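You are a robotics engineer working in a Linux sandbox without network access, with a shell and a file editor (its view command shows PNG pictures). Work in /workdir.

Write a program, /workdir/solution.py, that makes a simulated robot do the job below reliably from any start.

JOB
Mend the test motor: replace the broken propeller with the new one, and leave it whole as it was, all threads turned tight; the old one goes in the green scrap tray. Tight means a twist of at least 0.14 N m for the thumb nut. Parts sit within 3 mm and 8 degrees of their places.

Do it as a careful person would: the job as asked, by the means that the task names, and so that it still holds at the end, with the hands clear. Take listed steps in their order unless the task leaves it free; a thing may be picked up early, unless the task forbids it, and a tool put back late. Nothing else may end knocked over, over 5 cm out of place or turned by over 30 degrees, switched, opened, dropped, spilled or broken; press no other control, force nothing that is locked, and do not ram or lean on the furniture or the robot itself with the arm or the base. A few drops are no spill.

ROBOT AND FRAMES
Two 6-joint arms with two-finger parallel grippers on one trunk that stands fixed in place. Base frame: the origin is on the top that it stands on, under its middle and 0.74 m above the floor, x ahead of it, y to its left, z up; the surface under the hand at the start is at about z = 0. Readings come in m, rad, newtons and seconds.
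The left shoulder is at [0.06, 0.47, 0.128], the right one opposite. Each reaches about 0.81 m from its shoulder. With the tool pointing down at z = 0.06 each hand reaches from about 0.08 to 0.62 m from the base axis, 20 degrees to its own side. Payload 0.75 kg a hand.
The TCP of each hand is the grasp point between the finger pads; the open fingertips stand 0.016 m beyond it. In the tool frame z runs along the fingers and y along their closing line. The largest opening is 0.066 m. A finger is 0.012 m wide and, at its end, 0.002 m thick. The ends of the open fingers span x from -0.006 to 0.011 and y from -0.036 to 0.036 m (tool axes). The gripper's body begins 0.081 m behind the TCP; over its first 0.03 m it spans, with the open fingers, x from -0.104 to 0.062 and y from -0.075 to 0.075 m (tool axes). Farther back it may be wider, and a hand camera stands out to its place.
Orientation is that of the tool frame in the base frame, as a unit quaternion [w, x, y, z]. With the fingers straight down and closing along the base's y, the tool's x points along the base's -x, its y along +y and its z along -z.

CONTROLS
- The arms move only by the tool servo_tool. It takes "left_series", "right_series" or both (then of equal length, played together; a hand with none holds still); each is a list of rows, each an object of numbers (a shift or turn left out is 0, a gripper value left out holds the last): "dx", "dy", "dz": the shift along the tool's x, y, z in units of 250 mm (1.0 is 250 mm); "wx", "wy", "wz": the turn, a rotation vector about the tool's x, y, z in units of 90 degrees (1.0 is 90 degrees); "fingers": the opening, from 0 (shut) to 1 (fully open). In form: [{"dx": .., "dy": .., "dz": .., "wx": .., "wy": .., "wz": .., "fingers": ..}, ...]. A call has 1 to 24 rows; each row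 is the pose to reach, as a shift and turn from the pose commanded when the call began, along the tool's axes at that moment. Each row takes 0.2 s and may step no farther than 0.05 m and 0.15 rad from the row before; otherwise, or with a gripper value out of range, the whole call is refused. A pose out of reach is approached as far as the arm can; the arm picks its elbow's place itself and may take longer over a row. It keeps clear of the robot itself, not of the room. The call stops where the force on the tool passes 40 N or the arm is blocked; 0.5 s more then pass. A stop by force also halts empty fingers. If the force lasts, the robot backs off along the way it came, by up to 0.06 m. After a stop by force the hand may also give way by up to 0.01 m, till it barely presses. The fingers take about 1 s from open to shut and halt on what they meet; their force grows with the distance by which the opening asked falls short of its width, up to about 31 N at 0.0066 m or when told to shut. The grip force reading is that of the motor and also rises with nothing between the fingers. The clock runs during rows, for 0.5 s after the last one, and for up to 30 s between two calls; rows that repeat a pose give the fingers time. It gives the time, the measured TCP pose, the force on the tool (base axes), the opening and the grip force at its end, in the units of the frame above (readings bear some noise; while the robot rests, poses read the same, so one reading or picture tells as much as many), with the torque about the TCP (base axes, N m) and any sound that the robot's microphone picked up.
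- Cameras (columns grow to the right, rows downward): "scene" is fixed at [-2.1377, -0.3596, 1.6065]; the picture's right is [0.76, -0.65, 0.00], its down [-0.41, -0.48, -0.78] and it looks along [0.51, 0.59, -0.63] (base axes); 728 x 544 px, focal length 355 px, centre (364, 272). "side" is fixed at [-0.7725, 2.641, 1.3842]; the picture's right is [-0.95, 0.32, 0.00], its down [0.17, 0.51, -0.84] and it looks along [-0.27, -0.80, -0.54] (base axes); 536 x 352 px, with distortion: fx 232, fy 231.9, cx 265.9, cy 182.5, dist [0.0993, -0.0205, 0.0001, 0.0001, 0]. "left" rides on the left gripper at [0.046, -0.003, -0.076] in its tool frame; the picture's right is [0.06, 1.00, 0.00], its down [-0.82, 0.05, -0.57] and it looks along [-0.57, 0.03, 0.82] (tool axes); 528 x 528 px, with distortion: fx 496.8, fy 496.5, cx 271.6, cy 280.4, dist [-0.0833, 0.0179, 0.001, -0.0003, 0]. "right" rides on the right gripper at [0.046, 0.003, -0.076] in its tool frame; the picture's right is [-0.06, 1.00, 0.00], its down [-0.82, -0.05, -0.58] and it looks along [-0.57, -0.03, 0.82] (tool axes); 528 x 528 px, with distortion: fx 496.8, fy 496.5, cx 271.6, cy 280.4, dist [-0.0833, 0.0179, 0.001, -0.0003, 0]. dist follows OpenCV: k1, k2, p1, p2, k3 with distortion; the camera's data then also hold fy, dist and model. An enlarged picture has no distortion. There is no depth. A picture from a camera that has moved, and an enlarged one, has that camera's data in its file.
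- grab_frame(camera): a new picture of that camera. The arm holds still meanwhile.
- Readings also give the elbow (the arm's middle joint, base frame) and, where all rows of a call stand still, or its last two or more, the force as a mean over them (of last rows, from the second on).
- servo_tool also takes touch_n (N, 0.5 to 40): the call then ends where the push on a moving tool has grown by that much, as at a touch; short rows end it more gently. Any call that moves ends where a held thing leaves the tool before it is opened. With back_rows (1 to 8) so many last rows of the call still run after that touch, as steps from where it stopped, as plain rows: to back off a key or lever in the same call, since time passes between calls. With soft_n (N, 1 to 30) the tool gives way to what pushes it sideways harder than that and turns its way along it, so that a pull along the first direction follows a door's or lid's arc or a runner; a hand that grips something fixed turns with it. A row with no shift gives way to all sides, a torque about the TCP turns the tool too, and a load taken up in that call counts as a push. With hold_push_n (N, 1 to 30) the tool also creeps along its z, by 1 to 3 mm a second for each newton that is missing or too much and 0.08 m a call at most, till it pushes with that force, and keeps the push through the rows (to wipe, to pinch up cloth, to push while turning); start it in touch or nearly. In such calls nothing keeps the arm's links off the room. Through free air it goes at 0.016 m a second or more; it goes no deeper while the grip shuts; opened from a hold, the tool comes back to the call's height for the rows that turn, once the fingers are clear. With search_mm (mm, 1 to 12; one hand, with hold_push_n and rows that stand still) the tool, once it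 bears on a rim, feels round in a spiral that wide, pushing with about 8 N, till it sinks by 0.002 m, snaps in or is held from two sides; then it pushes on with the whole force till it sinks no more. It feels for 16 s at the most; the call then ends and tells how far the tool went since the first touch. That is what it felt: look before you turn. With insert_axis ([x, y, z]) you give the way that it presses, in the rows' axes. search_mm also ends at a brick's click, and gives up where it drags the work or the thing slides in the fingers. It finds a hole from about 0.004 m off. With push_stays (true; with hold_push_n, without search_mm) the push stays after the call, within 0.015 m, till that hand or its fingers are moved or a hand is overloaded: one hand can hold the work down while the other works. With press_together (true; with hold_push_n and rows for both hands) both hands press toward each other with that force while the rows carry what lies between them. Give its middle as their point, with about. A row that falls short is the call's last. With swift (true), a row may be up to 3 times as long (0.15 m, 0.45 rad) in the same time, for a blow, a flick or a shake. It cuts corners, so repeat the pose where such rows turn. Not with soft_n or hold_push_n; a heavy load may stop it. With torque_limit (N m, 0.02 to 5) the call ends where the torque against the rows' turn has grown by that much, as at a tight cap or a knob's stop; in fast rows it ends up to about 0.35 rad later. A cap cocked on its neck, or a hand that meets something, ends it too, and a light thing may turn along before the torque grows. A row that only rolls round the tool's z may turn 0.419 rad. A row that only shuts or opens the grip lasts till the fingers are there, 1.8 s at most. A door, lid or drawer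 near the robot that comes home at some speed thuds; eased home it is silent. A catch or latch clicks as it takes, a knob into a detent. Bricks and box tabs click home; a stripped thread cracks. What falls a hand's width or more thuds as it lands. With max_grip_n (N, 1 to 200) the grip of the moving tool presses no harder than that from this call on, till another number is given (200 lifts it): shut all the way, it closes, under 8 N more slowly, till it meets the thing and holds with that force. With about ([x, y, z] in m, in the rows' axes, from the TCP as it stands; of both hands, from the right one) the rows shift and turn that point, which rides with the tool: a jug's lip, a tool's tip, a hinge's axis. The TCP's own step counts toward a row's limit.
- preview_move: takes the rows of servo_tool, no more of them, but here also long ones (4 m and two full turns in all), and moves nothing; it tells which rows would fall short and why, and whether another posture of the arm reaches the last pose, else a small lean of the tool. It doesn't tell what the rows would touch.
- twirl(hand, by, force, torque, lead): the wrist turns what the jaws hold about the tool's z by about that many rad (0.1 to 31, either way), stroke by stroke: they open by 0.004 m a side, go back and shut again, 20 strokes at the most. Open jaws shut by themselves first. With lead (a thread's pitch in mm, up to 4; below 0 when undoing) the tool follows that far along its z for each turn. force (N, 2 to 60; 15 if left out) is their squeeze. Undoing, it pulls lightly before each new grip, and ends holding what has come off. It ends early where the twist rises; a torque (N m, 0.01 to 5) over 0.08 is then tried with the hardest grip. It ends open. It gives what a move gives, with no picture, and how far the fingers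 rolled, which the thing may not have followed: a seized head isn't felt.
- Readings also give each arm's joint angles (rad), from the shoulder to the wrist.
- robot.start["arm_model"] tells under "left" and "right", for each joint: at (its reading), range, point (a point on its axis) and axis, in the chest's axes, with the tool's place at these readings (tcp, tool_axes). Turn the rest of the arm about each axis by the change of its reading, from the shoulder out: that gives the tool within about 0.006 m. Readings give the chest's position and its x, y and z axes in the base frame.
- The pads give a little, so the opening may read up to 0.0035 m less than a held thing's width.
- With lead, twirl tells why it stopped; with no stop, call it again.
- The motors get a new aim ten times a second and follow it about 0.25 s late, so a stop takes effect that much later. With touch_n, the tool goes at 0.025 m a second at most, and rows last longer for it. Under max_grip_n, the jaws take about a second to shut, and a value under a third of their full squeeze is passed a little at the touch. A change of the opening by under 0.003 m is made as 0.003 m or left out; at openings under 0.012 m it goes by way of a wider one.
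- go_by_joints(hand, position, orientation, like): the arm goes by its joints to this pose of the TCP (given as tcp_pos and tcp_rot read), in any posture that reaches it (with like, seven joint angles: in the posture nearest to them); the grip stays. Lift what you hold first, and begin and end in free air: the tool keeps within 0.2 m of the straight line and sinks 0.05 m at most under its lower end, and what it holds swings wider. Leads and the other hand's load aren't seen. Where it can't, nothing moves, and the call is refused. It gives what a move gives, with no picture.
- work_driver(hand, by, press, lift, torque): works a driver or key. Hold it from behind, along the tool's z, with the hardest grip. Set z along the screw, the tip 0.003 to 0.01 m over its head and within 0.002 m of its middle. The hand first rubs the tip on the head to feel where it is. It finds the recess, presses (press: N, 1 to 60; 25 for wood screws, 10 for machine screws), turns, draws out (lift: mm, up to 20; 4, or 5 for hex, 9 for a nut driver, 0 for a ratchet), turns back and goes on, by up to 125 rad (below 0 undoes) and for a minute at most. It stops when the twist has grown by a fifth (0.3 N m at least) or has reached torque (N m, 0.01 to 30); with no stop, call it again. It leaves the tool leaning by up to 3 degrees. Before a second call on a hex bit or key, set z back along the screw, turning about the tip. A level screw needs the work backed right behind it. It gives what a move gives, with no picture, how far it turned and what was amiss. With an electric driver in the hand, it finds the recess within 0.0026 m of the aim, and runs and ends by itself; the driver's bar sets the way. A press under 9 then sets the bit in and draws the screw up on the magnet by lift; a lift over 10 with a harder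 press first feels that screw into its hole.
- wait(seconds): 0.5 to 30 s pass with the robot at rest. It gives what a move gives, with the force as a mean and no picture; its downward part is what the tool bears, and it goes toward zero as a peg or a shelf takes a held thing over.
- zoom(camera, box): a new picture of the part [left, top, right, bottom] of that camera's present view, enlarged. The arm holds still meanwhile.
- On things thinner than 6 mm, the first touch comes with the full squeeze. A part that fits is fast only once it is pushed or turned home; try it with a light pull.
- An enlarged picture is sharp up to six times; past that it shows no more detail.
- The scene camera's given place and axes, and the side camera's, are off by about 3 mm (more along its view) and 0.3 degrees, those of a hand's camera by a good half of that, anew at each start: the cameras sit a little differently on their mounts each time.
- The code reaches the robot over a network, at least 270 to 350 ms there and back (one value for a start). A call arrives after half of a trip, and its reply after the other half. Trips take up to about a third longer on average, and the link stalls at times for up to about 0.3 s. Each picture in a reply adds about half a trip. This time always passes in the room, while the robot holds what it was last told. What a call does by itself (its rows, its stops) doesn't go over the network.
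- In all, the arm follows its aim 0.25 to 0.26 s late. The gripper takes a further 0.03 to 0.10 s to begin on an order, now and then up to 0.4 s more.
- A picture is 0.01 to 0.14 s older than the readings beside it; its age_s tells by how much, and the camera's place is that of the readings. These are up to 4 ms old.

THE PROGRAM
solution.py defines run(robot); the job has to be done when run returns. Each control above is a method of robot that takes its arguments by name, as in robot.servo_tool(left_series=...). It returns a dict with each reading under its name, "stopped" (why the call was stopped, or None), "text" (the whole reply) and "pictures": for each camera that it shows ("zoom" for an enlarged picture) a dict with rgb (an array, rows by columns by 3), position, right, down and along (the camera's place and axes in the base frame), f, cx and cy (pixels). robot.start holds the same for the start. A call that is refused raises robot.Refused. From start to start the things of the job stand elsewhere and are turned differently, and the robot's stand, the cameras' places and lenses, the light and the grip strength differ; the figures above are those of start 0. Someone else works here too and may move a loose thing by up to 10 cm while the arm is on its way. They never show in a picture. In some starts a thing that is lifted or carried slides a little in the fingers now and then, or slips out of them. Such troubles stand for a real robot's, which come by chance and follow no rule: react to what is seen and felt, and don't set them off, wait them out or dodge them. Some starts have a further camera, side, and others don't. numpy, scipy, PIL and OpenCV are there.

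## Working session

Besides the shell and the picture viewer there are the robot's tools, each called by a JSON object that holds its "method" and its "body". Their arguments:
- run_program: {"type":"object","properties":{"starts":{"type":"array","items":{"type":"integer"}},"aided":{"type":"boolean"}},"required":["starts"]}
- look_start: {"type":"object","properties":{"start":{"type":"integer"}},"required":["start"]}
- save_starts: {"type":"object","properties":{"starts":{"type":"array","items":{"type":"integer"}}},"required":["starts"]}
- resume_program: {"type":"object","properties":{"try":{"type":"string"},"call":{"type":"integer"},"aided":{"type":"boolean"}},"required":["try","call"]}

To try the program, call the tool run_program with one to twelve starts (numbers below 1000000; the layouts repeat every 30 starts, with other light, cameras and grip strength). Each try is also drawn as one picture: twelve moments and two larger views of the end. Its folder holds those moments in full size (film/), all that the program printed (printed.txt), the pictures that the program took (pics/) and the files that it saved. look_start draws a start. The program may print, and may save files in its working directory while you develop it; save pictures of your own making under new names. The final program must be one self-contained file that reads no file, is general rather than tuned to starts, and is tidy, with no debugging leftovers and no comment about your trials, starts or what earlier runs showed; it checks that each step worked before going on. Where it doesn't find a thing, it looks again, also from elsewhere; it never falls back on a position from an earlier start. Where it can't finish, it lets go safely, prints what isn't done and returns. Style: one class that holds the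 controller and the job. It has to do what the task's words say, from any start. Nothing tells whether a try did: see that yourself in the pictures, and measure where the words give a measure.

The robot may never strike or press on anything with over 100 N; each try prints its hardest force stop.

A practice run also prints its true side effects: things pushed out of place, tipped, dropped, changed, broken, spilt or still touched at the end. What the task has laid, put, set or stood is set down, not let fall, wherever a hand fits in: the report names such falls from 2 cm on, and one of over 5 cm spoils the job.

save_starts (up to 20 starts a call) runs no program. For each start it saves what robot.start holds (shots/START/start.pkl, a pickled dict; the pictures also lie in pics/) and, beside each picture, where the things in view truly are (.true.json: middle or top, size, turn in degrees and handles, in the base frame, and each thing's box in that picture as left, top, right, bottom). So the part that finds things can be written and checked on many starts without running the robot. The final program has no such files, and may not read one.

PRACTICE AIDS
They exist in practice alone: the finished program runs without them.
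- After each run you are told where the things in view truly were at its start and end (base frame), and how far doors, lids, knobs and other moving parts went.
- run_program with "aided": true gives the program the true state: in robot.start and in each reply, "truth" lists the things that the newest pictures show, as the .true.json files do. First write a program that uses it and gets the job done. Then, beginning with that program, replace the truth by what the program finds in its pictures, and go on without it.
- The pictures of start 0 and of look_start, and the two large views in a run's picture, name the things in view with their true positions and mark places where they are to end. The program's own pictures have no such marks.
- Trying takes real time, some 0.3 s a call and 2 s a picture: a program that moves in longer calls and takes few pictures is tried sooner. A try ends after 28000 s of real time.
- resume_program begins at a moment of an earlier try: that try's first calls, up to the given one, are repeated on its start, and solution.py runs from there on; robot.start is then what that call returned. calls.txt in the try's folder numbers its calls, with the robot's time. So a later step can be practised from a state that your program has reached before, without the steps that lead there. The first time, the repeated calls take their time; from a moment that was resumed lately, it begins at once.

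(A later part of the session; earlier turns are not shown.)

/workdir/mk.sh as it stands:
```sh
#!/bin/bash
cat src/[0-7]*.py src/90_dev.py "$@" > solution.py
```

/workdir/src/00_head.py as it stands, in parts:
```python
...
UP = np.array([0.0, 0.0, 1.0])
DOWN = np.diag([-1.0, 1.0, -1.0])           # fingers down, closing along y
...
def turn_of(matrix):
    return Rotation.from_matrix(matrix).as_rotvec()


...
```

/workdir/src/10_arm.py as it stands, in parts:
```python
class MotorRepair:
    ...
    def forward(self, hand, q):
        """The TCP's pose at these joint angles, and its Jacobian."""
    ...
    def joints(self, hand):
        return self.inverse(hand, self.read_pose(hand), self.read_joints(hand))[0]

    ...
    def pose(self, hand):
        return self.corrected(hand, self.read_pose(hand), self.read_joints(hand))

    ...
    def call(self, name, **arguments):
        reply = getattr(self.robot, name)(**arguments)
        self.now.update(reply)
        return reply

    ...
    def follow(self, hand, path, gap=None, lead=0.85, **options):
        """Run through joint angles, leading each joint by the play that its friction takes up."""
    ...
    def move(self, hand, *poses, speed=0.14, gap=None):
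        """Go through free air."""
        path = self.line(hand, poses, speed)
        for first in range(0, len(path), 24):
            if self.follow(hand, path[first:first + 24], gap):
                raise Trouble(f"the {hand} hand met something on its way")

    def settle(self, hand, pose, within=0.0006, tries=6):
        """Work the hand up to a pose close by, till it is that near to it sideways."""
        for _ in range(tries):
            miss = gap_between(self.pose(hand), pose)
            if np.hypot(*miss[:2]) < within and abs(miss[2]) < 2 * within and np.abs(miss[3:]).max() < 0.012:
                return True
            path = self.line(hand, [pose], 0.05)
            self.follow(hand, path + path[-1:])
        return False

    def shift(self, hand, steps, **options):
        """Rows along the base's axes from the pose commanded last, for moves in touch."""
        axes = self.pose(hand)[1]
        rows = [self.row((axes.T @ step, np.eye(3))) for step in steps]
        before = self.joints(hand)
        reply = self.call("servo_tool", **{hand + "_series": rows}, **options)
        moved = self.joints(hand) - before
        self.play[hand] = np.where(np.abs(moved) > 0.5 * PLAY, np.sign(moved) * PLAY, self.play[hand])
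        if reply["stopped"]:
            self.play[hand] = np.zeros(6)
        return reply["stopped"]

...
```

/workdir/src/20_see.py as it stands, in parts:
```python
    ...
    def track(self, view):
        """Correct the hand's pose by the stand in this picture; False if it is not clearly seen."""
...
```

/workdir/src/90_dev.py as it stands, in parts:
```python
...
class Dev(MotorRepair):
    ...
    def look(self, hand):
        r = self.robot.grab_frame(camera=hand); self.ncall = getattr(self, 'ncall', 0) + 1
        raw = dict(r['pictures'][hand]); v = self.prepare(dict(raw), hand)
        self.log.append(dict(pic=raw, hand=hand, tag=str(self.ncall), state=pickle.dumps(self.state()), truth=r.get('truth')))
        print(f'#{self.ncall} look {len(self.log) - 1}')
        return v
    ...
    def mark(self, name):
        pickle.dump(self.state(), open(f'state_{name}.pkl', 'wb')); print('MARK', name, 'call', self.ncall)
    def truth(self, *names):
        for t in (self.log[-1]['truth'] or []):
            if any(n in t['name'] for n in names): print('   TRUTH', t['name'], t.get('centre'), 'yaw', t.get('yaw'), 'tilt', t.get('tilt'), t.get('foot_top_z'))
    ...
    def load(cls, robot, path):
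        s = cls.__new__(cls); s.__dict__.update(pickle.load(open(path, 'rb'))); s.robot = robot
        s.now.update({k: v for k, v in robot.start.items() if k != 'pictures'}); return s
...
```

View /workdir/v/a.png

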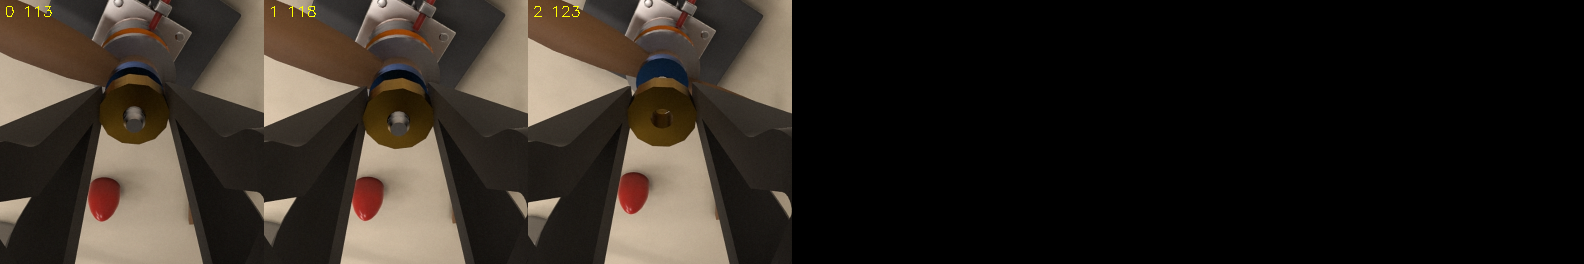

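```bash
cd /workdir && cat e3.py | head -60; cut -c1-200 runs/005_start0/printed.txt | head -110
```

```text
def run(robot):
    b=Bot(robot); h='right'; rec=[]
    def mv(p,R=DOWN,**kw):
        b.move(h,p,R,**kw); rec.append((b.cmd[h],{k:v for k,v in b.last.items() if k not in('pictures','truth')}))
    b.move('left',[0.28,0.22,0.28],DOWN)
    mv([0.30,-0.16,0.2]); 
    p=np.array([0.45,-0.12,0.17]); mv([0.45,-0.16,0.19]); mv(p)
    for ax in range(3):
        e=np.eye(3)[ax]
        for d in list(np.arange(1,9)*1.5)+list(12-np.arange(1,17)*1.5)+[0]:
            mv(p+e*d/1000)
    for a in (.01,.02,.03,.04,.03,.02,.01,0,-.01,-.02,0): mv(p,Rz(a)@DOWN)
    for a in (.01,.02,.03,.04,.03,.02,.01,0,-.01,-.02,0): mv(p,Ry(a)@DOWN)
    for i in range(4): mv(p)
    for i in range(3): mv(p,hold=6)
    pickle.dump(rec,open('rec.pkl','wb'))
[1.8] move left p=[279.8 217.1 279.8] p-cmd=[-0.2 -2.9 -0.2] rerr=[-0.    0.34  0.23] F=[3.0, -4.6, 2.8] T=[0.02, 0.03, 0.04] gap=0.066 gf=0.0 stop=None
[3.4] move right p=[ 304.9 -163.3  203.4] p-cmd=[ 4.9 -3.3  3.4] rerr=[ 0.34 -0.34  0.11] F=[1.1, 0.3, 1.7] T=[-0.04, 0.01, 0.09] gap=0.066 gf=0.0 stop=None
[5.5] move right p=[ 447.1 -160.2  189.8] p-cmd=[-2.9 -0.2 -0.2] rerr=[-0.11  0.34 -0.11] F=[-5.8, -4.1, -1.8] T=[-0.02, -0.06, -0.1] gap=0.066 gf=0.0 stop=None
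[6.8] move right p=[ 448.5 -121.9  171.1] p-cmd=[-1.5 -1.9  1.1] rerr=[-0.23  0.34  0.46] F=[-6.3, -6.0, -2.9] T=[0.01, -0.07, 0.03] gap=0.066 gf=0.1 stop=None
[7.9] move right p=[ 450.  -120.2  170.1] p-cmd=[-1.5 -0.2  0.1] rerr=[-0.11  0.34  0.46] F=[-6.8, -6.3, -2.8] T=[0.03, -0.06, 0.02] gap=0.066 gf=0.0 stop=None
[8.9] move right p=[ 450.8 -119.9  170.1] p-cmd=[-2.2  0.1  0.1] rerr=[-0.11  0.34  0.46] F=[-6.8, -6.2, -3.2] T=[0.02, -0.05, 0.05] gap=0.066 gf=0.0 stop=None
[10.0] move right p=[ 451.2 -119.3  170.1] p-cmd=[-3.3  0.7  0.1] rerr=[-0.11  0.34  0.46] F=[-6.5, -5.9, -2.4] T=[0.0, -0.05, 0.01] gap=0.066 gf=0.0 stop=None
[11.1] move right p=[ 452.9 -118.2  171. ] p-cmd=[-3.1  1.8  1. ] rerr=[-0.23  0.34  0.46] F=[-7.7, -7.3, -3.1] T=[0.04, -0.04, -0.01] gap=0.066 gf=0.0 stop=None
[12.2] move right p=[ 454.8 -118.7  169.9] p-cmd=[-2.7  1.3 -0.1] rerr=[-0.23  0.34  0.23] F=[-7.1, -6.2, -3.9] T=[0.04, -0.05, -0.07] gap=0.066 gf=0.1 stop=None
[13.2] move right p=[ 456.3 -118.1  169.8] p-cmd=[-2.7  1.9 -0.2] rerr=[-0.11  0.34  0.11] F=[-7.8, -6.1, -3.0] T=[0.01, -0.01, -0.07] gap=0.066 gf=0.1 stop=None
[14.3] move right p=[ 457.5 -118.3  170. ] p-cmd=[-3.   1.7  0. ] rerr=[-0.11  0.34  0.11] F=[-8.3, -5.4, -1.8] T=[-0.03, -0.06, -0.06] gap=0.066 gf=0.0 stop=None
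[15.4] move right p=[ 459.1 -117.8  170. ] p-cmd=[-2.9  2.2  0. ] rerr=[-0.11  0.34  0.11] F=[-7.6, -5.3, -4.0] T=[0.02, -0.03, -0.03] gap=0.066 gf=0.1 stop=None
[16.4] move right p=[ 459.3 -117.8  170.1] p-cmd=[-1.2  2.2  0.1] rerr=[-0.11  0.34  0.11] F=[-7.8, -5.3, -3.3] T=[0.02, -0.07, -0.03] gap=0.066 gf=0.1 stop=None
[17.5] move right p=[ 459.3 -117.9  168.4] p-cmd=[ 0.3  2.1 -1.6] rerr=[-0.11  0.46  0.11] F=[3.9, 4.1, 2.6] T=[-0.08, 0.03, -0.02] gap=0.066 gf=0.1 stop=None
[18.5] move right p=[ 458.6 -118.5  164.6] p-cmd=[ 1.1  1.5 -5.4] rerr=[-0.34  0.69  0.11] F=[6.3, 5.2, 2.6] T=[-0.04, 0.04, 0.0] gap=0.066 gf=0.1 stop=None
[19.6] move right p=[ 458.6 -118.6  164.5] p-cmd=[ 2.6  1.4 -5.5] rerr=[-0.34  0.69  0.11] F=[6.3, 4.7, 2.2] T=[-0.03, 0.03, 0.04] gap=0.066 gf=0.0 stop=None
[20.7] move right p=[ 457.8 -119.3  161.1] p-cmd=[ 3.3  0.7 -8.9] rerr=[-0.69  1.03  0.11] F=[8.8, 6.2, 1.5] T=[-0.09, 0.06, 0.07] gap=0.066 gf=0.2 stop=None
[21.7] move right p=[ 456.7 -120.1  160.8] p-cmd=[ 3.7 -0.1 -9.2] rerr=[-0.69  1.03  0.11] F=[8.6, 6.9, 2.5] T=[-0.04, 0.02, 0.03] gap=0.066 gf=0.1 stop=None
[22.8] move right p=[ 455.6 -120.8  159.7] p-cmd=[  4.1  -0.8 -10.3] rerr=[-0.69  1.03  0.11] F=[8.3, 6.8, 2.0] T=[-0.02, 0.06, 0.06] gap=0.066 gf=0.0 stop=None
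[23.9] move right p=[ 453.9 -121.1  159.6] p-cmd=[  3.9  -1.1 -10.4] rerr=[-0.69  1.15  0.11] F=[8.3, 6.7, 2.6] T=[-0.07, 0.07, 0.07] gap=0.066 gf=0.2 stop=None
[24.9] move right p=[ 452.1 -120.4  159.8] p-cmd=[  3.6  -0.4 -10.2] rerr=[-0.69  1.03  0.11] F=[8.2, 7.2, 1.1] T=[-0.03, 0.04, 0.07] gap=0.066 gf=0.1 stop=None
[26.0] move right p=[ 451.8 -120.2  160. ] p-cmd=[  4.8  -0.2 -10. ] rerr=[-0.69  1.03  0.11] F=[8.0, 6.3, 1.7] T=[-0.1, 0.01, 0.09] gap=0.066 gf=0.1 stop=None
[27.0] move right p=[ 449.5 -120.1  160.4] p-cmd=[ 4.  -0.1 -9.6] rerr=[-0.69  1.03  0.11] F=[7.7, 7.3, 2.4] T=[-0.05, 0.06, 0.1] gap=0.066 gf=0.1 stop=None
[28.1] move right p=[ 448.7 -120.   160.2] p-cmd=[ 4.7  0.  -9.8] rerr=[-0.69  1.15  0.11] F=[8.5, 6.3, 2.0] T=[-0.03, 0.05, 0.05] gap=0.066 gf=0.1 stop=None
[29.1] move right p=[ 447.3 -120.3  160.3] p-cmd=[ 4.8 -0.3 -9.7] rerr=[-0.69  1.03  0.11] F=[8.1, 5.9, 1.9] T=[-0.04, 0.03, 0.1] gap=0.066 gf=0.1 stop=None
[30.2] move right p=[ 445.3 -119.   159.5] p-cmd=[  4.3   1.  -10.5] rerr=[-0.69  1.03  0.23] F=[7.8, 6.5, 2.8] T=[-0.04, 0.05, 0.08] gap=0.066 gf=0.1 stop=None
[31.3] move right p=[ 444.  -119.7  160.3] p-cmd=[ 4.5  0.3 -9.7] rerr=[-0.69  1.03  0.11] F=[8.2, 7.2, 2.4] T=[-0.06, 0.02, 0.07] gap=0.066 gf=0.1 stop=None
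[32.4] move right p=[ 441.8 -120.3  160.9] p-cmd=[ 3.8 -0.3 -9.1] rerr=[-0.69  1.03  0.11] F=[8.2, 5.3, 2.0] T=[-0.01, 0.04, 0.07] gap=0.066 gf=0.0 stop=None
[33.4] move right p=[ 446.  -117.3  169.3] p-cmd=[-4.   2.7 -0.7] rerr=[-0.11  0.34  0.23] F=[-7.1, -5.3, -2.5] T=[0.02, -0.05, -0.05] gap=0.066 gf=0.0 stop=None
[34.5] move right p=[ 447.8 -116.6  170. ] p-cmd=[-2.2  1.9  0. ] rerr=[-0.11  0.34  0.23] F=[-6.9, -6.4, -3.3] T=[0.04, -0.03, -0.07] gap=0.066 gf=0.0 stop=None
[35.5] move right p=[ 448.8 -115.7  171.2] p-cmd=[-1.2  1.3  1.2] rerr=[-0.11  0.34  0.23] F=[-6.9, -6.5, -2.2] T=[-0.01, -0.07, -0.06] gap=0.066 gf=0.0 stop=None
[36.6] move right p=[ 449.7 -115.2  170. ] p-cmd=[-0.3  0.3  0. ] rerr=[-0.11  0.34  0.23] F=[-6.9, -6.5, -2.5] T=[0.03, -0.06, 0.01] gap=0.066 gf=0.1 stop=None
[37.6] move right p=[ 450.1 -114.9  170. ] p-cmd=[ 0.1 -0.9  0. ] rerr=[-0.11  0.34  0.23] F=[-7.6, -6.7, -3.1] T=[0.02, -0.03, 0.04] gap=0.066 gf=0.0 stop=None
[38.7] move right p=[ 450.8 -114.   169.9] p-cmd=[ 0.8 -1.5 -0.1] rerr=[-0.23  0.34  0.23] F=[-6.5, -7.2, -2.3] T=[0.05, -0.09, 0.06] gap=0.066 gf=0.1 stop=None
[39.8] move right p=[ 451.7 -112.9  170.9] p-cmd=[ 1.7 -1.9  0.9] rerr=[-0.11  0.34  0.11] F=[-7.2, -7.8, -3.1] T=[0.03, -0.06, 0.05] gap=0.066 gf=0.0 stop=None
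[40.9] move right p=[ 451.9 -111.   169.9] p-cmd=[ 1.9 -1.5 -0.1] rerr=[-0.11  0.34  0.11] F=[-7.0, -6.6, -3.7] T=[0.03, -0.05, 0.07] gap=0.066 gf=0.1 stop=None
[42.0] move right p=[ 451.7 -109.9  171.1] p-cmd=[ 1.7 -1.9  1.1] rerr=[-0.11  0.34  0.11] F=[-6.5, -7.2, -3.5] T=[0.07, -0.06, 0.04] gap=0.066 gf=0.0 stop=None
[43.1] move right p=[ 451.9 -109.3  171.3] p-cmd=[1.9 0.2 1.3] rerr=[0.   0.23 0.11] F=[2.0, 2.0, 2.1] T=[-0.08, 0.05, 0.02] gap=0.066 gf=0.0 stop=None
[44.2] move right p=[ 451.4 -109.8  165.2] p-cmd=[ 1.4  1.2 -4.8] rerr=[-0.34  0.57  0.11] F=[4.3, 4.8, 2.8] T=[-0.04, 0.03, 0.01] gap=0.066 gf=0.0 stop=None
[45.2] move right p=[ 450.8 -110.5  162.5] p-cmd=[ 0.8  2.  -7.5] rerr=[-0.57  0.92  0.11] F=[7.2, 7.2, 2.6] T=[-0.05, 0.0, -0.01] gap=0.066 gf=0.1 stop=None
[46.3] move right p=[ 450.2 -111.   160.6] p-cmd=[ 0.2  3.  -9.4] rerr=[-0.69  1.15  0.11] F=[8.2, 7.4, 2.2] T=[-0.06, -0.01, 0.0] gap=0.066 gf=0.0 stop=None
[47.3] move right p=[ 449.9 -111.2  159.4] p-cmd=[ -0.1   4.3 -10.6] rerr=[-0.69  1.15  0.11] F=[7.7, 8.1, 2.4] T=[-0.06, 0.05, -0.07] gap=0.066 gf=0.1 stop=None
[48.4] move right p=[ 448.9 -112.4  159.9] p-cmd=[ -1.1   4.6 -10.1] rerr=[-0.69  1.03  0.11] F=[8.1, 8.3, 2.2] T=[-0.05, 0.0, -0.09] gap=0.066 gf=0.0 stop=None
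[49.5] move right p=[ 449.4 -114.6  159.5] p-cmd=[ -0.6   3.9 -10.5] rerr=[-0.69  1.03  0.23] F=[7.4, 6.6, 1.8] T=[-0.03, 0.05, -0.09] gap=0.066 gf=0.0 stop=None
[50.5] move right p=[ 449.3 -115.2  159.3] p-cmd=[ -0.7   4.8 -10.7] rerr=[-0.69  1.15  0.11] F=[7.9, 7.9, 1.4] T=[-0.03, 0.02, -0.07] gap=0.066 gf=0.0 stop=None
[51.6] move right p=[ 449.6 -116.3  158.9] p-cmd=[ -0.4   5.2 -11.1] rerr=[-0.69  1.15  0.23] F=[7.8, 8.0, 2.9] T=[-0.05, 0.07, -0.09] gap=0.066 gf=0.0 stop=None
[52.6] move right p=[ 450.  -118.6  160.5] p-cmd=[ 0.   4.4 -9.5] rerr=[-0.69  1.03  0.11] F=[7.9, 7.1, 2.1] T=[-0.02, 0.04, -0.11] gap=0.066 gf=0.1 stop=None
[53.7] move right p=[ 449.1 -119.9  160.3] p-cmd=[-0.9  4.6 -9.7] rerr=[-0.69  1.15  0.11] F=[8.0, 6.9, 1.9] T=[-0.03, 0.05, -0.04] gap=0.066 gf=0.0 stop=None
[54.8] move right p=[ 450.4 -122.4  160.6] p-cmd=[ 0.4  3.6 -9.4] rerr=[-0.69  1.15  0.11] F=[7.1, 7.2, 1.7] T=[-0.03, 0.02, -0.08] gap=0.066 gf=0.1 stop=None
[55.9] move right p=[ 449.5 -123.6  161.2] p-cmd=[-0.5  3.9 -8.8] rerr=[-0.69  1.15  0.11] F=[7.4, 7.4, 2.6] T=[-0.07, 0.02, -0.06] gap=0.066 gf=0.2 stop=None
[56.9] move right p=[ 450.1 -124.5  160.6] p-cmd=[ 0.1  4.5 -9.4] rerr=[-0.69  1.03  0.11] F=[7.1, 7.7, 1.8] T=[-0.07, 0.05, -0.06] gap=0.066 gf=0.0 stop=None
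[58.1] move right p=[ 450.  -126.6  161. ] p-cmd=[ 0.   3.9 -9. ] rerr=[-0.69  1.03  0.11] F=[7.2, 6.5, 1.1] T=[-0.06, 0.01, -0.08] gap=0.066 gf=0.0 stop=None
[59.1] move right p=[ 449.6 -127.1  160.7] p-cmd=[-0.4  4.9 -9.3] rerr=[-0.57  1.03  0.11] F=[7.1, 7.8, 1.6] T=[-0.05, 0.03, -0.07] gap=0.066 gf=0.1 stop=None
[60.2] move right p=[ 451.1 -124.   169.9] p-cmd=[ 1.1 -4.  -0.1] rerr=[-0.11  0.46  0.11] F=[-6.8, -5.8, -2.7] T=[0.05, -0.05, 0.06] gap=0.066 gf=0.0 stop=None
[61.2] move right p=[ 451.7 -122.9  171.2] p-cmd=[ 1.7 -2.9 -0.3] rerr=[-0.11  0.46  0.11] F=[-6.6, -6.0, -3.5] T=[0.06, -0.05, 0.09] gap=0.066 gf=0.0 stop=None
[62.3] move right p=[ 451.7 -122.6  172.5] p-cmd=[ 1.7 -2.6 -0.5] rerr=[-0.11  0.46  0.11] F=[-7.3, -6.3, -3.0] T=[0.07, -0.02, 0.03] gap=0.066 gf=0.1 stop=None
[63.4] move right p=[ 451.8 -122.5  174.2] p-cmd=[ 1.8 -2.5 -0.3] rerr=[-0.11  0.46  0.11] F=[-6.7, -6.4, -3.7] T=[0.04, -0.06, 0.08] gap=0.066 gf=0.1 stop=None
[64.4] move right p=[ 451.9 -122.3  176.7] p-cmd=[ 1.9 -2.3  0.7] rerr=[-0.11  0.46  0.11] F=[-6.9, -5.6, -2.6] T=[0.05, -0.05, 0.07] gap=0.066 gf=0.0 stop=None
[65.5] move right p=[ 451.8 -122.3  176.6] p-cmd=[ 1.8 -2.3 -0.9] rerr=[-0.23  0.46  0.11] F=[-5.0, -4.7, -1.6] T=[0.05, -0.06, 0.11] gap=0.066 gf=0.1 stop=None
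[66.5] move right p=[ 451.4 -122.4  178.1] p-cmd=[ 1.4 -2.4 -0.9] rerr=[-0.23  0.46  0.11] F=[-5.6, -6.2, -2.7] T=[0.05, -0.04, 0.06] gap=0.066 gf=0.0 stop=None
[67.6] move right p=[ 451.3 -122.6  179.9] p-cmd=[ 1.3 -2.6 -0.6] rerr=[-0.23  0.46  0.11] F=[-6.7, -6.1, -3.7] T=[0.01, -0.04, 0.05] gap=0.066 gf=0.1 stop=None
[68.7] move right p=[ 451.3 -122.2  182.1] p-cmd=[ 1.3 -2.2  0.1] rerr=[-0.11  0.46  0.11] F=[-6.6, -6.6, -3.1] T=[0.05, -0.03, 0.04] gap=0.066 gf=0.0 stop=None
[69.7] move right p=[ 452.3 -121.5  182.1] p-cmd=[ 2.3 -1.5  1.6] rerr=[0.11 0.11 0.11] F=[2.0, 0.6, 1.5] T=[-0.05, 0.04, 0.02] gap=0.066 gf=0.0 stop=None
[70.8] move right p=[ 452.7 -121.   181.6] p-cmd=[ 2.7 -1.   2.6] rerr=[0.23 0.   0.11] F=[1.2, 1.6, 1.5] T=[-0.07, 0.03, 0.07] gap=0.066 gf=0.1 stop=None
[71.8] move right p=[ 452.4 -121.1  178. ] p-cmd=[ 2.4 -1.1  0.5] rerr=[0.   0.23 0.11] F=[3.0, 3.1, 2.4] T=[-0.05, 0.03, 0.05] gap=0.066 gf=0.0 stop=None
[72.9] move right p=[ 452.  -121.3  174.2] p-cmd=[ 2.  -1.3 -1.8] rerr=[-0.11  0.46  0.11] F=[3.4, 3.9, 2.2] T=[-0.04, 0.04, 0.11] gap=0.066 gf=0.1 stop=None
[73.9] move right p=[ 452.2 -121.   172.9] p-cmd=[ 2.2 -1.  -1.6] rerr=[-0.11  0.46  0.11] F=[3.0, 3.0, 2.5] T=[-0.04, 0.03, 0.08] gap=0.066 gf=0.1 stop=None
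[75.0] move right p=[ 452.2 -120.9  172.6] p-cmd=[ 2.2 -0.9 -0.4] rerr=[-0.11  0.46  0.11] F=[0.0, 0.1, 0.7] T=[-0.01, -0.04, 0.07] gap=0.066 gf=0.1 stop=None
[76.1] move right p=[ 452.5 -120.4  171.5] p-cmd=[ 2.5 -0.4  0. ] rerr=[0.   0.34 0.11] F=[4.1, 2.8, 2.3] T=[-0.05, 0.05, 0.03] gap=0.066 gf=0.0 stop=None
[77.2] move right p=[ 452.4 -120.6  168.2] p-cmd=[ 2.4 -0.6 -1.8] rerr=[-0.11  0.46  0.11] F=[4.8, 4.3, 2.9] T=[-0.02, 0.05, 0.05] gap=0.066 gf=0.1 stop=None
[78.3] move right p=[ 452.2 -120.8  165.1] p-cmd=[ 2.2 -0.8 -3.4] rerr=[-0.34  0.57  0.11] F=[4.5, 2.5, 1.9] T=[-0.02, 0.05, 0.09] gap=0.066 gf=0.1 stop=None
[79.3] move right p=[ 452.3 -120.4  163.2] p-cmd=[ 2.3 -0.4 -3.8] rerr=[-0.23  0.46  0.11] F=[4.7, 3.8, 2.7] T=[-0.04, 0.06, 0.01] gap=0.066 gf=0.1 stop=None
[80.4] move right p=[ 452.5 -120.1  163. ] p-cmd=[ 2.5 -0.1 -2.5] rerr=[-0.11  0.46  0.11] F=[3.6, 3.9, 2.5] T=[-0.04, 0.06, 0.04] gap=0.066 gf=0.0 stop=None
[81.5] move right p=[ 452.3 -120.3  159.3] p-cmd=[ 2.3 -0.3 -4.7] rerr=[-0.34  0.57  0.11] F=[5.2, 4.3, 1.5] T=[-0.04, 0.02, 0.05] gap=0.066 gf=0.0 stop=None
[82.5] move right p=[ 452.2 -120.5  156.4] p-cmd=[ 2.2 -0.5 -6.1] rerr=[-0.34  0.69  0.11] F=[6.1, 4.8, 1.2] T=[-0.04, 0.05, 0.05] gap=0.066 gf=0.0 stop=None
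[83.6] move right p=[ 452.4 -120.2  155.9] p-cmd=[ 2.4 -0.2 -5.1] rerr=[-0.23  0.57  0.11] F=[5.5, 4.9, 1.7] T=[-0.07, 0.05, 0.07] gap=0.066 gf=0.0 stop=None
[84.7] move right p=[ 451.6 -120.4  153.4] p-cmd=[ 1.6 -0.4 -6.1] rerr=[-0.46  0.8   0.11] F=[6.1, 5.5, 2.2] T=[-0.07, 0.05, 0.0] gap=0.066 gf=0.2 stop=None
[85.7] move right p=[ 452.3 -120.3  152.4] p-cmd=[ 2.3 -0.3 -5.6] rerr=[-0.46  0.69  0.11] F=[6.8, 4.5, 1.6] T=[-0.04, 0.06, -0.01] gap=0.066 gf=0.0 stop=None
[86.8] move right p=[ 450.1 -121.9  161. ] p-cmd=[ 0.1 -1.9 -9. ] rerr=[-0.69  1.15  0.11] F=[-2.5, -1.8, -2.8] T=[0.04, -0.06, 0.02] gap=0.066 gf=0.1 stop=None
[87.8] move right p=[ 450.2 -121.6  162.3] p-cmd=[ 0.2 -1.6 -7.7] rerr=[-0.69  1.03 -0.34] F=[-0.7, -2.3, -2.1] T=[0.0, 0.03, -0.06] gap=0.066 gf=0.0 stop=None
[88.9] move right p=[ 450.5 -121.6  162.5] p-cmd=[ 0.5 -1.6 -7.5] rerr=[-0.58  0.91 -0.57] F=[-0.8, -1.2, -1.6] T=[-0.03, 0.09, -0.05] gap=0.066 gf=0.1 stop=None
[90.0] move right p=[ 450.8 -121.   168.1] p-cmd=[ 0.8 -1.  -1.9] rerr=[-0.35  0.68 -0.46] F=[-5.2, -4.2, -3.2] T=[-0.01, -0.12, -0.08] gap=0.066 gf=0.0 stop=None
[91.0] move right p=[ 452.  -120.2  168.3] p-cmd=[ 2.  -0.2 -1.7] rerr=[-0.12  0.34 -0.57] F=[4.5, 4.1, 2.1] T=[0.0, 0.1, -0.08] gap=0.066 gf=0.0 stop=None
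[92.1] move right p=[ 451.8 -120.   168.3] p-cmd=[ 1.8  0.  -1.7] rerr=[-0.12  0.34  0.11] F=[-0.6, -0.4, 0.2] T=[0.01, -0.06, 0.01] gap=0.066 gf=0.1 stop=None
[93.1] move right p=[ 451.6 -119.8  168.3] p-cmd=[ 1.6  0.2 -1.7] rerr=[-0.    0.34  0.46] F=[-0.5, 0.0, 0.1] T=[0.0, -0.06, 0.07] gap=0.066 gf=0.1 stop=None
[94.2] move right p=[ 452.1 -120.3  168.3] p-cmd=[ 2.1 -0.3 -1.7] rerr=[-0.23  0.23  0.11] F=[1.7, 0.9, 0.8] T=[-0.03, 0.09, 0.04] gap=0.066 gf=0.0 stop=None
[95.3] move right p=[ 451.9 -120.1  168.2] p-cmd=[ 1.9 -0.1 -1.8] rerr=[-0.11  0.34  0.34] F=[-0.2, -0.7, -0.1] T=[-0.03, -0.03, 0.05] gap=0.066 gf=0.0 stop=None
[96.3] move right p=[ 451.8 -120.2  167. ] p-cmd=[ 1.8 -0.2 -3. ] rerr=[-0.11  0.46  0.  ] F=[4.4, 2.6, 2.1] T=[-0.1, 0.0, 0.06] gap=0.066 gf=0.0 stop=None
[97.4] move right p=[ 450.7 -120.6  167.1] p-cmd=[ 0.7 -0.6 -2.9] rerr=[-0.34  0.69  0.23] F=[-3.2, -4.1, -1.2] T=[-0.01, -0.08, 0.07] gap=0.066 gf=0.1 stop=None
[98.4] move right p=[ 451.9 -119.8  167. ] p-cmd=[ 1.9  0.2 -3. ] rerr=[-0.11  0.23 -0.57] F=[4.9, 4.2, 2.3] T=[0.0, 0.07, -0.08] gap=0.066 gf=0.0 stop=None
[99.5] move right p=[ 449.9 -119.6  170.1] p-cmd=[-0.1  0.4  0.1] rerr=[-0.12  0.34 -0.46] F=[-6.8, -5.5, -2.1] T=[-0.01, -0.06, -0.08] gap=0.066 gf=0.1 stop=None
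[100.5] move right p=[ 449.7 -119.6  170.2] p-cmd=[-0.3  0.4  0.2] rerr=[-0.12 -0.11 -0.46] F=[-7.2, -5.7, -2.7] T=[-0.03, -0.1, -0.06] gap=0.066 gf=0.0 stop=None
[101.6] move right p=[ 448.4 -118.6  170.4] p-cmd=[-1.6  1.4  0.4] rerr=[ 0. -0.  0.] F=[-6.9, -5.2, -1.8] T=[0.01, -0.07, -0.08] gap=0.066 gf=0.0 stop=None
[102.7] move right p=[ 447.5 -117.8  170.4] p-cmd=[-2.5  2.2  0.4] rerr=[0.   0.11 0.  ] F=[-7.5, -6.1, -2.7] T=[0.0, -0.07, -0.06] gap=0.066 gf=0.0 stop=None
[103.7] move right p=[ 448.5 -118.3  170.4] p-cmd=[-1.5  1.7  0.4] rerr=[-0.11  0.57  0.  ] F=[-6.4, -4.3, -1.7] T=[0.0, 0.04, -0.09] gap=0.066 gf=0.2 stop=None
[104.8] move right p=[ 449.9 -117.2  167.2] p-cmd=[-0.1  2.8 -2.8] rerr=[-0.    0.69 -0.11] F=[4.5, 4.4, 2.9] T=[-0.04, 0.07, -0.08] gap=0.066 gf=0.0 stop=None
[105.8] move right p=[ 451.1 -118.   162.1] p-cmd=[ 1.1  2.  -7.9] rerr=[-0.23  1.15 -0.11] F=[6.8, 5.7, 2.3] T=[0.02, 0.09, -0.01] gap=0.066 gf=0.1 stop=None
[106.9] move right p=[ 452.8 -119.4  159.7] p-cmd=[  2.8   0.6 -10.3] rerr=[-0.46  1.15 -0.23] F=[8.7, 7.2, 2.4] T=[-0.04, 0.1, 0.01] gap=0.066 gf=0.1 stop=None
[108.0] move right p=[ 453.7 -120.4  160.1] p-cmd=[ 3.7 -0.4 -9.9] rerr=[-0.69  1.15 -0.35] F=[7.6, 6.8, 1.8] T=[0.01, 0.05, 0.06] gap=0.066 gf=0.1 stop=None
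[109.1] move right p=[ 454.  -120.2  160.2] p-cmd=[ 4.  -0.2 -9.8] rerr=[-0.46  1.38 -0.23] F=[8.2, 7.0, 1.7] T=[0.0, 0.05, 0.05] gap=0.066 gf=0.0 stop=None
[110.2] move right p=[ 452.  -121.4  164.4] p-cmd=[ 2.  -1.4 -5.6] rerr=[-0.8   0.57 -0.23] F=[-2.9, -3.1, -2.6] T=[0.0, -0.05, 0.04] gap=0.066 gf=0.0 stop=None
[111.3] move right p=[ 452.  -121.3  164.8] p-cmd=[ 2.  -1.3 -5.2] rerr=[-0.69  0.57 -0.23] F=[-3.9, -3.5, -3.0] T=[0.01, -0.08, 0.05] gap=0.066 gf=0.1 stop=None
[112.3] move right p=[ 452.  -121.1  164.9] p-cmd=[ 2.  -1.1 -5.1] rerr=[-0.69  0.57 -0.23] F=[-3.0, -2.5, -2.6] T=[-0.01, -0.09, 0.03] gap=0.066 gf=0.0 stop=None
[113.4] move right p=[ 452.  -120.9  165.1] p-cmd=[ 2.  -0.9 -4.9] rerr=[-0.69  0.57 -0.23] F=[-3.2, -3.5, -2.8] T=[-0.01, -0.05, 0.04] gap=0.066 gf=0.0 stop=None
[114.4] move right p=[ 451.7 -120.7  165.3] p-cmd=[ 1.7 -0.7 -4.7] rerr=[-0.57  0.57 -0.23] F=[-0.7, -1.0, -0.7] T=[-0.05, -0.03, 0.03] gap=0.066 gf=0.0 stop=None
[116.7] move right p=[ 451.6 -120.5  165.6] p-cmd=[ 1.6 -0.5 -4.4] rerr=[-0.46  0.57 -0.23] F=[-0.6, -0.7, -0.7] T=[-0.02, -0.04, 0.03] gap=0.066 gf=0.0 stop=None
[119.0] move right p=[ 451.6 -120.4  165.8] p-cmd=[ 1.6 -0.4 -4.2] rerr=[-0.46  0.46 -0.23] F=[-1.0, -1.3, -1.3] T=[-0.03, -0.02, 0.01] gap=0.066 gf=0.2 stop=None
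[121.2] move right p=[ 451.4 -120.   166. ] p-cmd=[ 1.4  0.  -4. ] rerr=[-0.46  0.46 -0.23] F=[-0.8, -0.3, -1.6] T=[-0.04, -0.03, 0.02] gap=0.066 gf=0.1 stop=None
```

```bash
cd /workdir && python3 - <<'EOF'
s=open('src/10_arm.py').read()
a=s.index('    def settle(');b=s.index('    def shift(')
s=s[:a]+'''    def creep(self, hand, place, yaw_of=None, **options):
        """A short, fine move by elbow and wrist alone: the two shoulder joints have too much friction for it."""
        q, (here, axes) = self.joints(hand), self.pose(hand)
        spin = 0 if yaw_of is None else turn_of(yaw_of @ axes.T)[2]
        goal = q.copy()
        goal[2:] += np.linalg.solve(self.forward(hand, q)[1][[0, 1, 2, 5], 2:], np.r_[place - here, spin])
        return self.follow(hand, [goal, goal], **options)

'''+s[b:]
open('src/10_arm.py','w').write(s)
EOF
cat > x4.py <<'EOF'
def experiment(robot):
    j=Dev.load(robot,'/workdir/runs/011_start0/state_g2.pkl'); h='right'; S=j.stand
    j.shift(h,[UP*.005*i for i in range(1,4)])
    j.on_shaft=['old','washer']
    q=j.joints(h); path=[np.r_[q[:5],a] for a in np.linspace(q[5],0.92,11)[1:]]
    n=10; by=0.92-q[5]
    j.call('servo_tool',right_series=[dict(wz=float(by*k/n/(np.pi/2))) for k in range(1,n+1)])
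    j.track(j.look(h)); j.truth('nut')
    rng=np.random.default_rng(0); res=[]
    for t in range(8):
        j.move(h,(S+[rng.uniform(-.05,-.02),rng.uniform(-.03,.03),0.198],DOWN))
        j.move(h,(S+[0,0,0.195],DOWN),(S+[0,0,0.19],DOWN),speed=.06); e=[j.pose(h)[0]-S]
        for z in (0.187,0.184,0.182):
            j.creep(h,S+[0,0,min(z,j.pose(h)[0][2]-.001)],DOWN); e.append(j.pose(h)[0]-S)
        j.shift(h,[-UP*.002,-UP*.004]); e.append(j.pose(h)[0]-S)
        res.append(np.ravel(e)*1000)
        j.shift(h,[UP*.006,UP*.012])
    print(np.round(res,1))
    j.track(j.look(h)); j.truth('nut')
    j.mark('h')
EOF
./mk.sh x4.py
```

```text
(no output)
```

{"method": "resume_program", "body": {"try": "011_start0", "call": 123, "aided": true}}

```text
start 0: the program ran to its end; ended at 218 s after 17 calls; force stops 0; side effects: ms nut is still touched; picture: runs/012_start0/film.png
truly, at the start (base frame, m): drive plate middle [0.39, -0.04, 0.111], turned -90.0 degrees; new propeller middle [0.262, -0.224, 0.03], turned 34.0 degrees; spinner cone middle [0.39, -0.04, 0.154], turned -90.0 degrees; broken propeller middle [0.39, -0.033, 0.119], turned -90.0 degrees; scrap top [0.35, 0.19, 0.004], turned -90.0 degrees; peg block middle [0.262, -0.224, 0.016], turned 34.0 degrees; green scrap tray middle [0.35, 0.19, 0.018], turned -90.0 degrees; motor test stand middle [0.39, -0.04, 0.079], turned -90.0 degrees; receiver pack middle [0.32, 0.36, 0.015], turned -86.0 degrees; leaflet middle [0.609, -0.009, 0.133], turned -92.0 degrees; radio receiver middle [0.44, 0.36, 0.01], turned -93.0 degrees
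truly, at the end (base frame, m): drive plate middle [0.39, -0.04, 0.111], turned -89.0 degrees; new propeller middle [0.262, -0.224, 0.03], turned 34.0 degrees; prop washer middle [0.39, -0.04, 0.129], turned -153.0 degrees; thumb nut middle [0.391, -0.042, 0.177], turned -110.0 degrees; spinner cone middle [0.193, -0.098, 0.026], turned -89.0 degrees; broken propeller middle [0.39, -0.033, 0.119], turned -89.0 degrees; scrap top [0.35, 0.19, 0.004], turned -90.0 degrees; motor test stand middle [0.39, -0.04, 0.079], turned -90.0 degrees; leaflet middle [0.609, -0.009, 0.133], turned -92.0 degrees; receiver pack middle [0.32, 0.36, 0.015], turned -86.0 degrees; peg block middle [0.262, -0.224, 0.016], turned 34.0 degrees; green scrap tray middle [0.35, 0.19, 0.018], turned -90.0 degrees; clamp bar middle [0.26, 0.49, 0.022], turned -90.0 degrees; radio receiver middle [0.44, 0.36, 0.01], turned -93.0 degrees; small parts board middle [0.26, 0.572, 0.012], turned -90.0 degrees; radio bay middle [0.42, 0.57, 0.041], turned -90.0 degrees
=[-5.1, -6.7, -3.6] Tz=-0.07 gap=24.7 gf=31.6 j7=-2.784 
#125 [198] servo r10  p=[ -1.3   1.2 186.2] r=[-0.9  0.  -0.3] F=[1.3, 1.3, -0.9] Tz=0.05 gap=24.7 gf=30.8 j7=0.908 
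#126 look 0
   track 64 68 [ 0.76 -0.12  0.94  0.09 -0.01 -0.47]
   TRUTH thumb nut [0.391, -0.039, 0.175] yaw -111.0 tilt 0 [0.168, 0.181]
#127 [200] servo r2  p=[-30.6 -13.4 202.5] r=[ 0.5 -0.4 -0.6] F=[6.0, 7.8, 2.1] Tz=0.06 gap=24.7 gf=30.9 j7=0.935 
#128 [202] servo r4  p=[ -0.5  -1.7 190.9] r=[ 0.4  0.  -0.7] F=[5.1, 6.5, 1.0] Tz=-0.04 gap=24.7 gf=31.1 j7=0.904 
#129 [203] servo r2  p=[  0.2   0.2 183.8] r=[ 0.5  0.3 -0.4] F=[5.9, 7.4, 2.7] Tz=-0.1 gap=24.7 gf=31.1 j7=0.901 
#130 [204] servo r2  p=[ -0.5  -0.8 182.5] r=[0.3 0.5 0.3] F=[2.7, 5.4, 2.2] Tz=-0.07 gap=24.7 gf=31.5 j7=0.888 
#131 [205] servo r2  p=[ -0.3  -0.8 175.9] r=[-0.1  0.8  0.4] F=[5.5, 7.1, 1.9] Tz=0.07 gap=24.7 gf=30.9 j7=0.887 
#132 [207] servo r2  p=[ -0.3  -0.9 175.7] r=[0.2 0.6 0.3] F=[5.1, 7.2, 6.1] Tz=0.03 gap=24.7 gf=30.9 j7=0.887 
#133 [208] servo r2  p=[ -1.3  -2.1 191. ] r=[0.2 0.5 0.4] F=[-6.1, -7.8, -4.3] Tz=0.0 gap=24.7 gf=30.9 j7=0.887 
#134 [209] servo r2  p=[-49.6 -28.7 199.3] r=[ 0.2 -0.1 -0.2] F=[5.7, 5.5, 1.6] Tz=0.05 gap=24.7 gf=30.9 j7=0.941 
#135 [211] servo r6  p=[  1.7  -3.3 199. ] r=[ 0.4 -0.6 -0.4] F=[-4.6, -6.6, -3.3] Tz=-0.03 gap=24.7 gf=31.1 j7=0.894 
#136 [213] servo r2  p=[  0.8   1.  188.2] r=[0.9 0.4 0.2] F=[-0.8, 0.0, -1.0] Tz=-0.09 gap=24.7 gf=31.0 j7=0.89 
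#137 [214] servo r2  p=[  0.5   0.1 181.6] r=[0.1 1.  0.1] F=[2.0, 2.7, 2.5] Tz=0.04 gap=24.7 gf=31.4 j7=0.89 
#138 [215] servo r2  p=[  0.5  -0.  178.9] r=[-0.1  1.2  0.1] F=[3.2, 4.8, 2.4] Tz=0.04 gap=24.7 gf=31.1 j7=0.89 
#139 [216] servo r2  p=[  1.    0.4 175.9] r=[ 0.1  1.3 -0. ] F=[5.6, 6.5, 6.9] Tz=0.08 gap=24.7 gf=31.6 j7=0.89 
#140 [218] servo r2  p=[  0.1  -1.1 189.3] r=[ 0.1  1.3 -0.1] F=[-5.2, -5.8, -2.7] Tz=0.08 gap=24.7 gf=30.9 j7=0.894 
Traceback (most recent call last):
  File "solution.py", line 570, in run
    experiment(robot)
    ~~~~~~~~~~^^^^^^^
  File "solution.py", line 584, in experiment
    j.move(h,(S+[rng.uniform(-.05,-.02),rng.uniform(-.03,.03),0.198],DOWN))
    ~~~~~~^^^^^^^^^^^^^^^^^^^^^^^^^^^^^^^^^^^^^^^^^^^^^^^^^^^^^^^^^^^^^^^^^
  File "solution.py", line 247, in move
    path = self.line(hand, poses, speed)
  File "solution.py", line 241, in line
    raise Trouble(f"the {hand} hand cannot reach {np.round(there[0], 3)}")
<run_path>.Trouble: the right hand cannot reach [ 0.36 -0.02  0.2 ]
```

```bash
cd /workdir && cat runs/012_start0/printed.txt | cut -c1-150 | head -40; tail -16 runs/012_start0/printed.txt
```

```text
#124 [195] servo r3  p=[ -1.4   0.1 189.1] r=[   0.2   -0.6 -148.7] F=[-5.1, -6.7, -3.6] Tz=-0.07 gap=24.7 gf=31.6 j7=-2.784 
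#125 [198] servo r10  p=[ -1.3   1.2 186.2] r=[-0.9  0.  -0.3] F=[1.3, 1.3, -0.9] Tz=0.05 gap=24.7 gf=30.8 j7=0.908 
#126 look 0
   track 64 68 [ 0.76 -0.12  0.94  0.09 -0.01 -0.47]
   TRUTH thumb nut [0.391, -0.039, 0.175] yaw -111.0 tilt 0 [0.168, 0.181]
#127 [200] servo r2  p=[-30.6 -13.4 202.5] r=[ 0.5 -0.4 -0.6] F=[6.0, 7.8, 2.1] Tz=0.06 gap=24.7 gf=30.9 j7=0.935 
#128 [202] servo r4  p=[ -0.5  -1.7 190.9] r=[ 0.4  0.  -0.7] F=[5.1, 6.5, 1.0] Tz=-0.04 gap=24.7 gf=31.1 j7=0.904 
#129 [203] servo r2  p=[  0.2   0.2 183.8] r=[ 0.5  0.3 -0.4] F=[5.9, 7.4, 2.7] Tz=-0.1 gap=24.7 gf=31.1 j7=0.901 
#130 [204] servo r2  p=[ -0.5  -0.8 182.5] r=[0.3 0.5 0.3] F=[2.7, 5.4, 2.2] Tz=-0.07 gap=24.7 gf=31.5 j7=0.888 
#131 [205] servo r2  p=[ -0.3  -0.8 175.9] r=[-0.1  0.8  0.4] F=[5.5, 7.1, 1.9] Tz=0.07 gap=24.7 gf=30.9 j7=0.887 
#132 [207] servo r2  p=[ -0.3  -0.9 175.7] r=[0.2 0.6 0.3] F=[5.1, 7.2, 6.1] Tz=0.03 gap=24.7 gf=30.9 j7=0.887 
#133 [208] servo r2  p=[ -1.3  -2.1 191. ] r=[0.2 0.5 0.4] F=[-6.1, -7.8, -4.3] Tz=0.0 gap=24.7 gf=30.9 j7=0.887 
#134 [209] servo r2  p=[-49.6 -28.7 199.3] r=[ 0.2 -0.1 -0.2] F=[5.7, 5.5, 1.6] Tz=0.05 gap=24.7 gf=30.9 j7=0.941 
#135 [211] servo r6  p=[  1.7  -3.3 199. ] r=[ 0.4 -0.6 -0.4] F=[-4.6, -6.6, -3.3] Tz=-0.03 gap=24.7 gf=31.1 j7=0.894 
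#136 [213] servo r2  p=[  0.8   1.  188.2] r=[0.9 0.4 0.2] F=[-0.8, 0.0, -1.0] Tz=-0.09 gap=24.7 gf=31.0 j7=0.89 
#137 [214] servo r2  p=[  0.5   0.1 181.6] r=[0.1 1.  0.1] F=[2.0, 2.7, 2.5] Tz=0.04 gap=24.7 gf=31.4 j7=0.89 
#138 [215] servo r2  p=[  0.5  -0.  178.9] r=[-0.1  1.2  0.1] F=[3.2, 4.8, 2.4] Tz=0.04 gap=24.7 gf=31.1 j7=0.89 
#139 [216] servo r2  p=[  1.    0.4 175.9] r=[ 0.1  1.3 -0. ] F=[5.6, 6.5, 6.9] Tz=0.08 gap=24.7 gf=31.6 j7=0.89 
#140 [218] servo r2  p=[  0.1  -1.1 189.3] r=[ 0.1  1.3 -0.1] F=[-5.2, -5.8, -2.7] Tz=0.08 gap=24.7 gf=30.9 j7=0.894 
Traceback (most recent call last):
  File "solution.py", line 570, in run
    experiment(robot)
    ~~~~~~~~~~^^^^^^^
  File "solution.py", line 584, in experiment
    j.move(h,(S+[rng.uniform(-.05,-.02),rng.uniform(-.03,.03),0.198],DOWN))
    ~~~~~~^^^^^^^^^^^^^^^^^^^^^^^^^^^^^^^^^^^^^^^^^^^^^^^^^^^^^^^^^^^^^^^^^
  File "solution.py", line 247, in move
    path = self.line(hand, poses, speed)
  File "solution.py", line 241, in line
    raise Trouble(f"the {hand} hand cannot reach {np.round(there[0], 3)}")
<run_path>.Trouble: the right hand cannot reach [ 0.36 -0.02  0.2 ]

#138 [215] servo r2  p=[  0.5  -0.  178.9] r=[-0.1  1.2  0.1] F=[3.2, 4.8, 2.4] Tz=0.04 gap=24.7 gf=31.1 j7=0.89 
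#139 [216] servo r2  p=[  1.    0.4 175.9] r=[ 0.1  1.3 -0. ] F=[5.6, 6.5, 6.9] Tz=0.08 gap=24.7 gf=31.6 j7=0.89 
#140 [218] servo r2  p=[  0.1  -1.1 189.3] r=[ 0.1  1.3 -0.1] F=[-5.2, -5.8, -2.7] Tz=0.08 gap=24.7 gf=30.9 j7=0.894 
Traceback (most recent call last):
  File "solution.py", line 570, in run
    experiment(robot)
    ~~~~~~~~~~^^^^^^^
  File "solution.py", line 584, in experiment
    j.move(h,(S+[rng.uniform(-.05,-.02),rng.uniform(-.03,.03),0.198],DOWN))
    ~~~~~~^^^^^^^^^^^^^^^^^^^^^^^^^^^^^^^^^^^^^^^^^^^^^^^^^^^^^^^^^^^^^^^^^
  File "solution.py", line 247, in move
    path = self.line(hand, poses, speed)
  File "solution.py", line 241, in line
    raise Trouble(f"the {hand} hand cannot reach {np.round(there[0], 3)}")
<run_path>.Trouble: the right hand cannot reach [ 0.36 -0.02  0.2 ]
```

```bash
cd /workdir && cat > x4.py <<'EOF'
def experiment(robot):
    j=Dev.load(robot,'/workdir/runs/011_start0/state_g2.pkl'); h='right'; S=j.stand
    j.shift(h,[UP*.005*i for i in range(1,4)])
    j.on_shaft=['old','washer']
    q=j.joints(h); n=10; by=0.92-q[5]
    j.call('servo_tool',right_series=[dict(wz=float(by*k/n/(np.pi/2))) for k in range(1,n+1)])
    j.track(j.look(h)); j.truth('nut')
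    j.mark('h')
    for off in ([0,0],[1.5,0],[-2,0],[0,2.5],[-1.3,-3],[-1.3,0]):
        o=np.r_[off,0]*1e-3+[-.0013,0,0]
        print('OFFSET',off)
        j.move(h,(S+o+[0,0,0.19],DOWN),speed=.06)
        j.creep(h,S+o+[0,0,min(0.185,j.pose(h)[0][2]-.001)],DOWN)
        j.creep(h,S+o+[0,0,min(0.182,j.pose(h)[0][2]-.001)],DOWN)
        j.shift(h,[-UP*.003*i for i in range(1,8)],touch_n=6)
        if j.pose(h)[0][2]>0.172:
            j.call('servo_tool',right_series=[{}]*3,hold_push_n=8,search_mm=4)
        j.track(j.look(h)); j.truth('nut')
        j.shift(h,[UP*i*(0.192-j.pose(h)[0][2])/6 for i in range(1,7)])
EOF
./mk.sh x4.py
```

```text
(no output)
```

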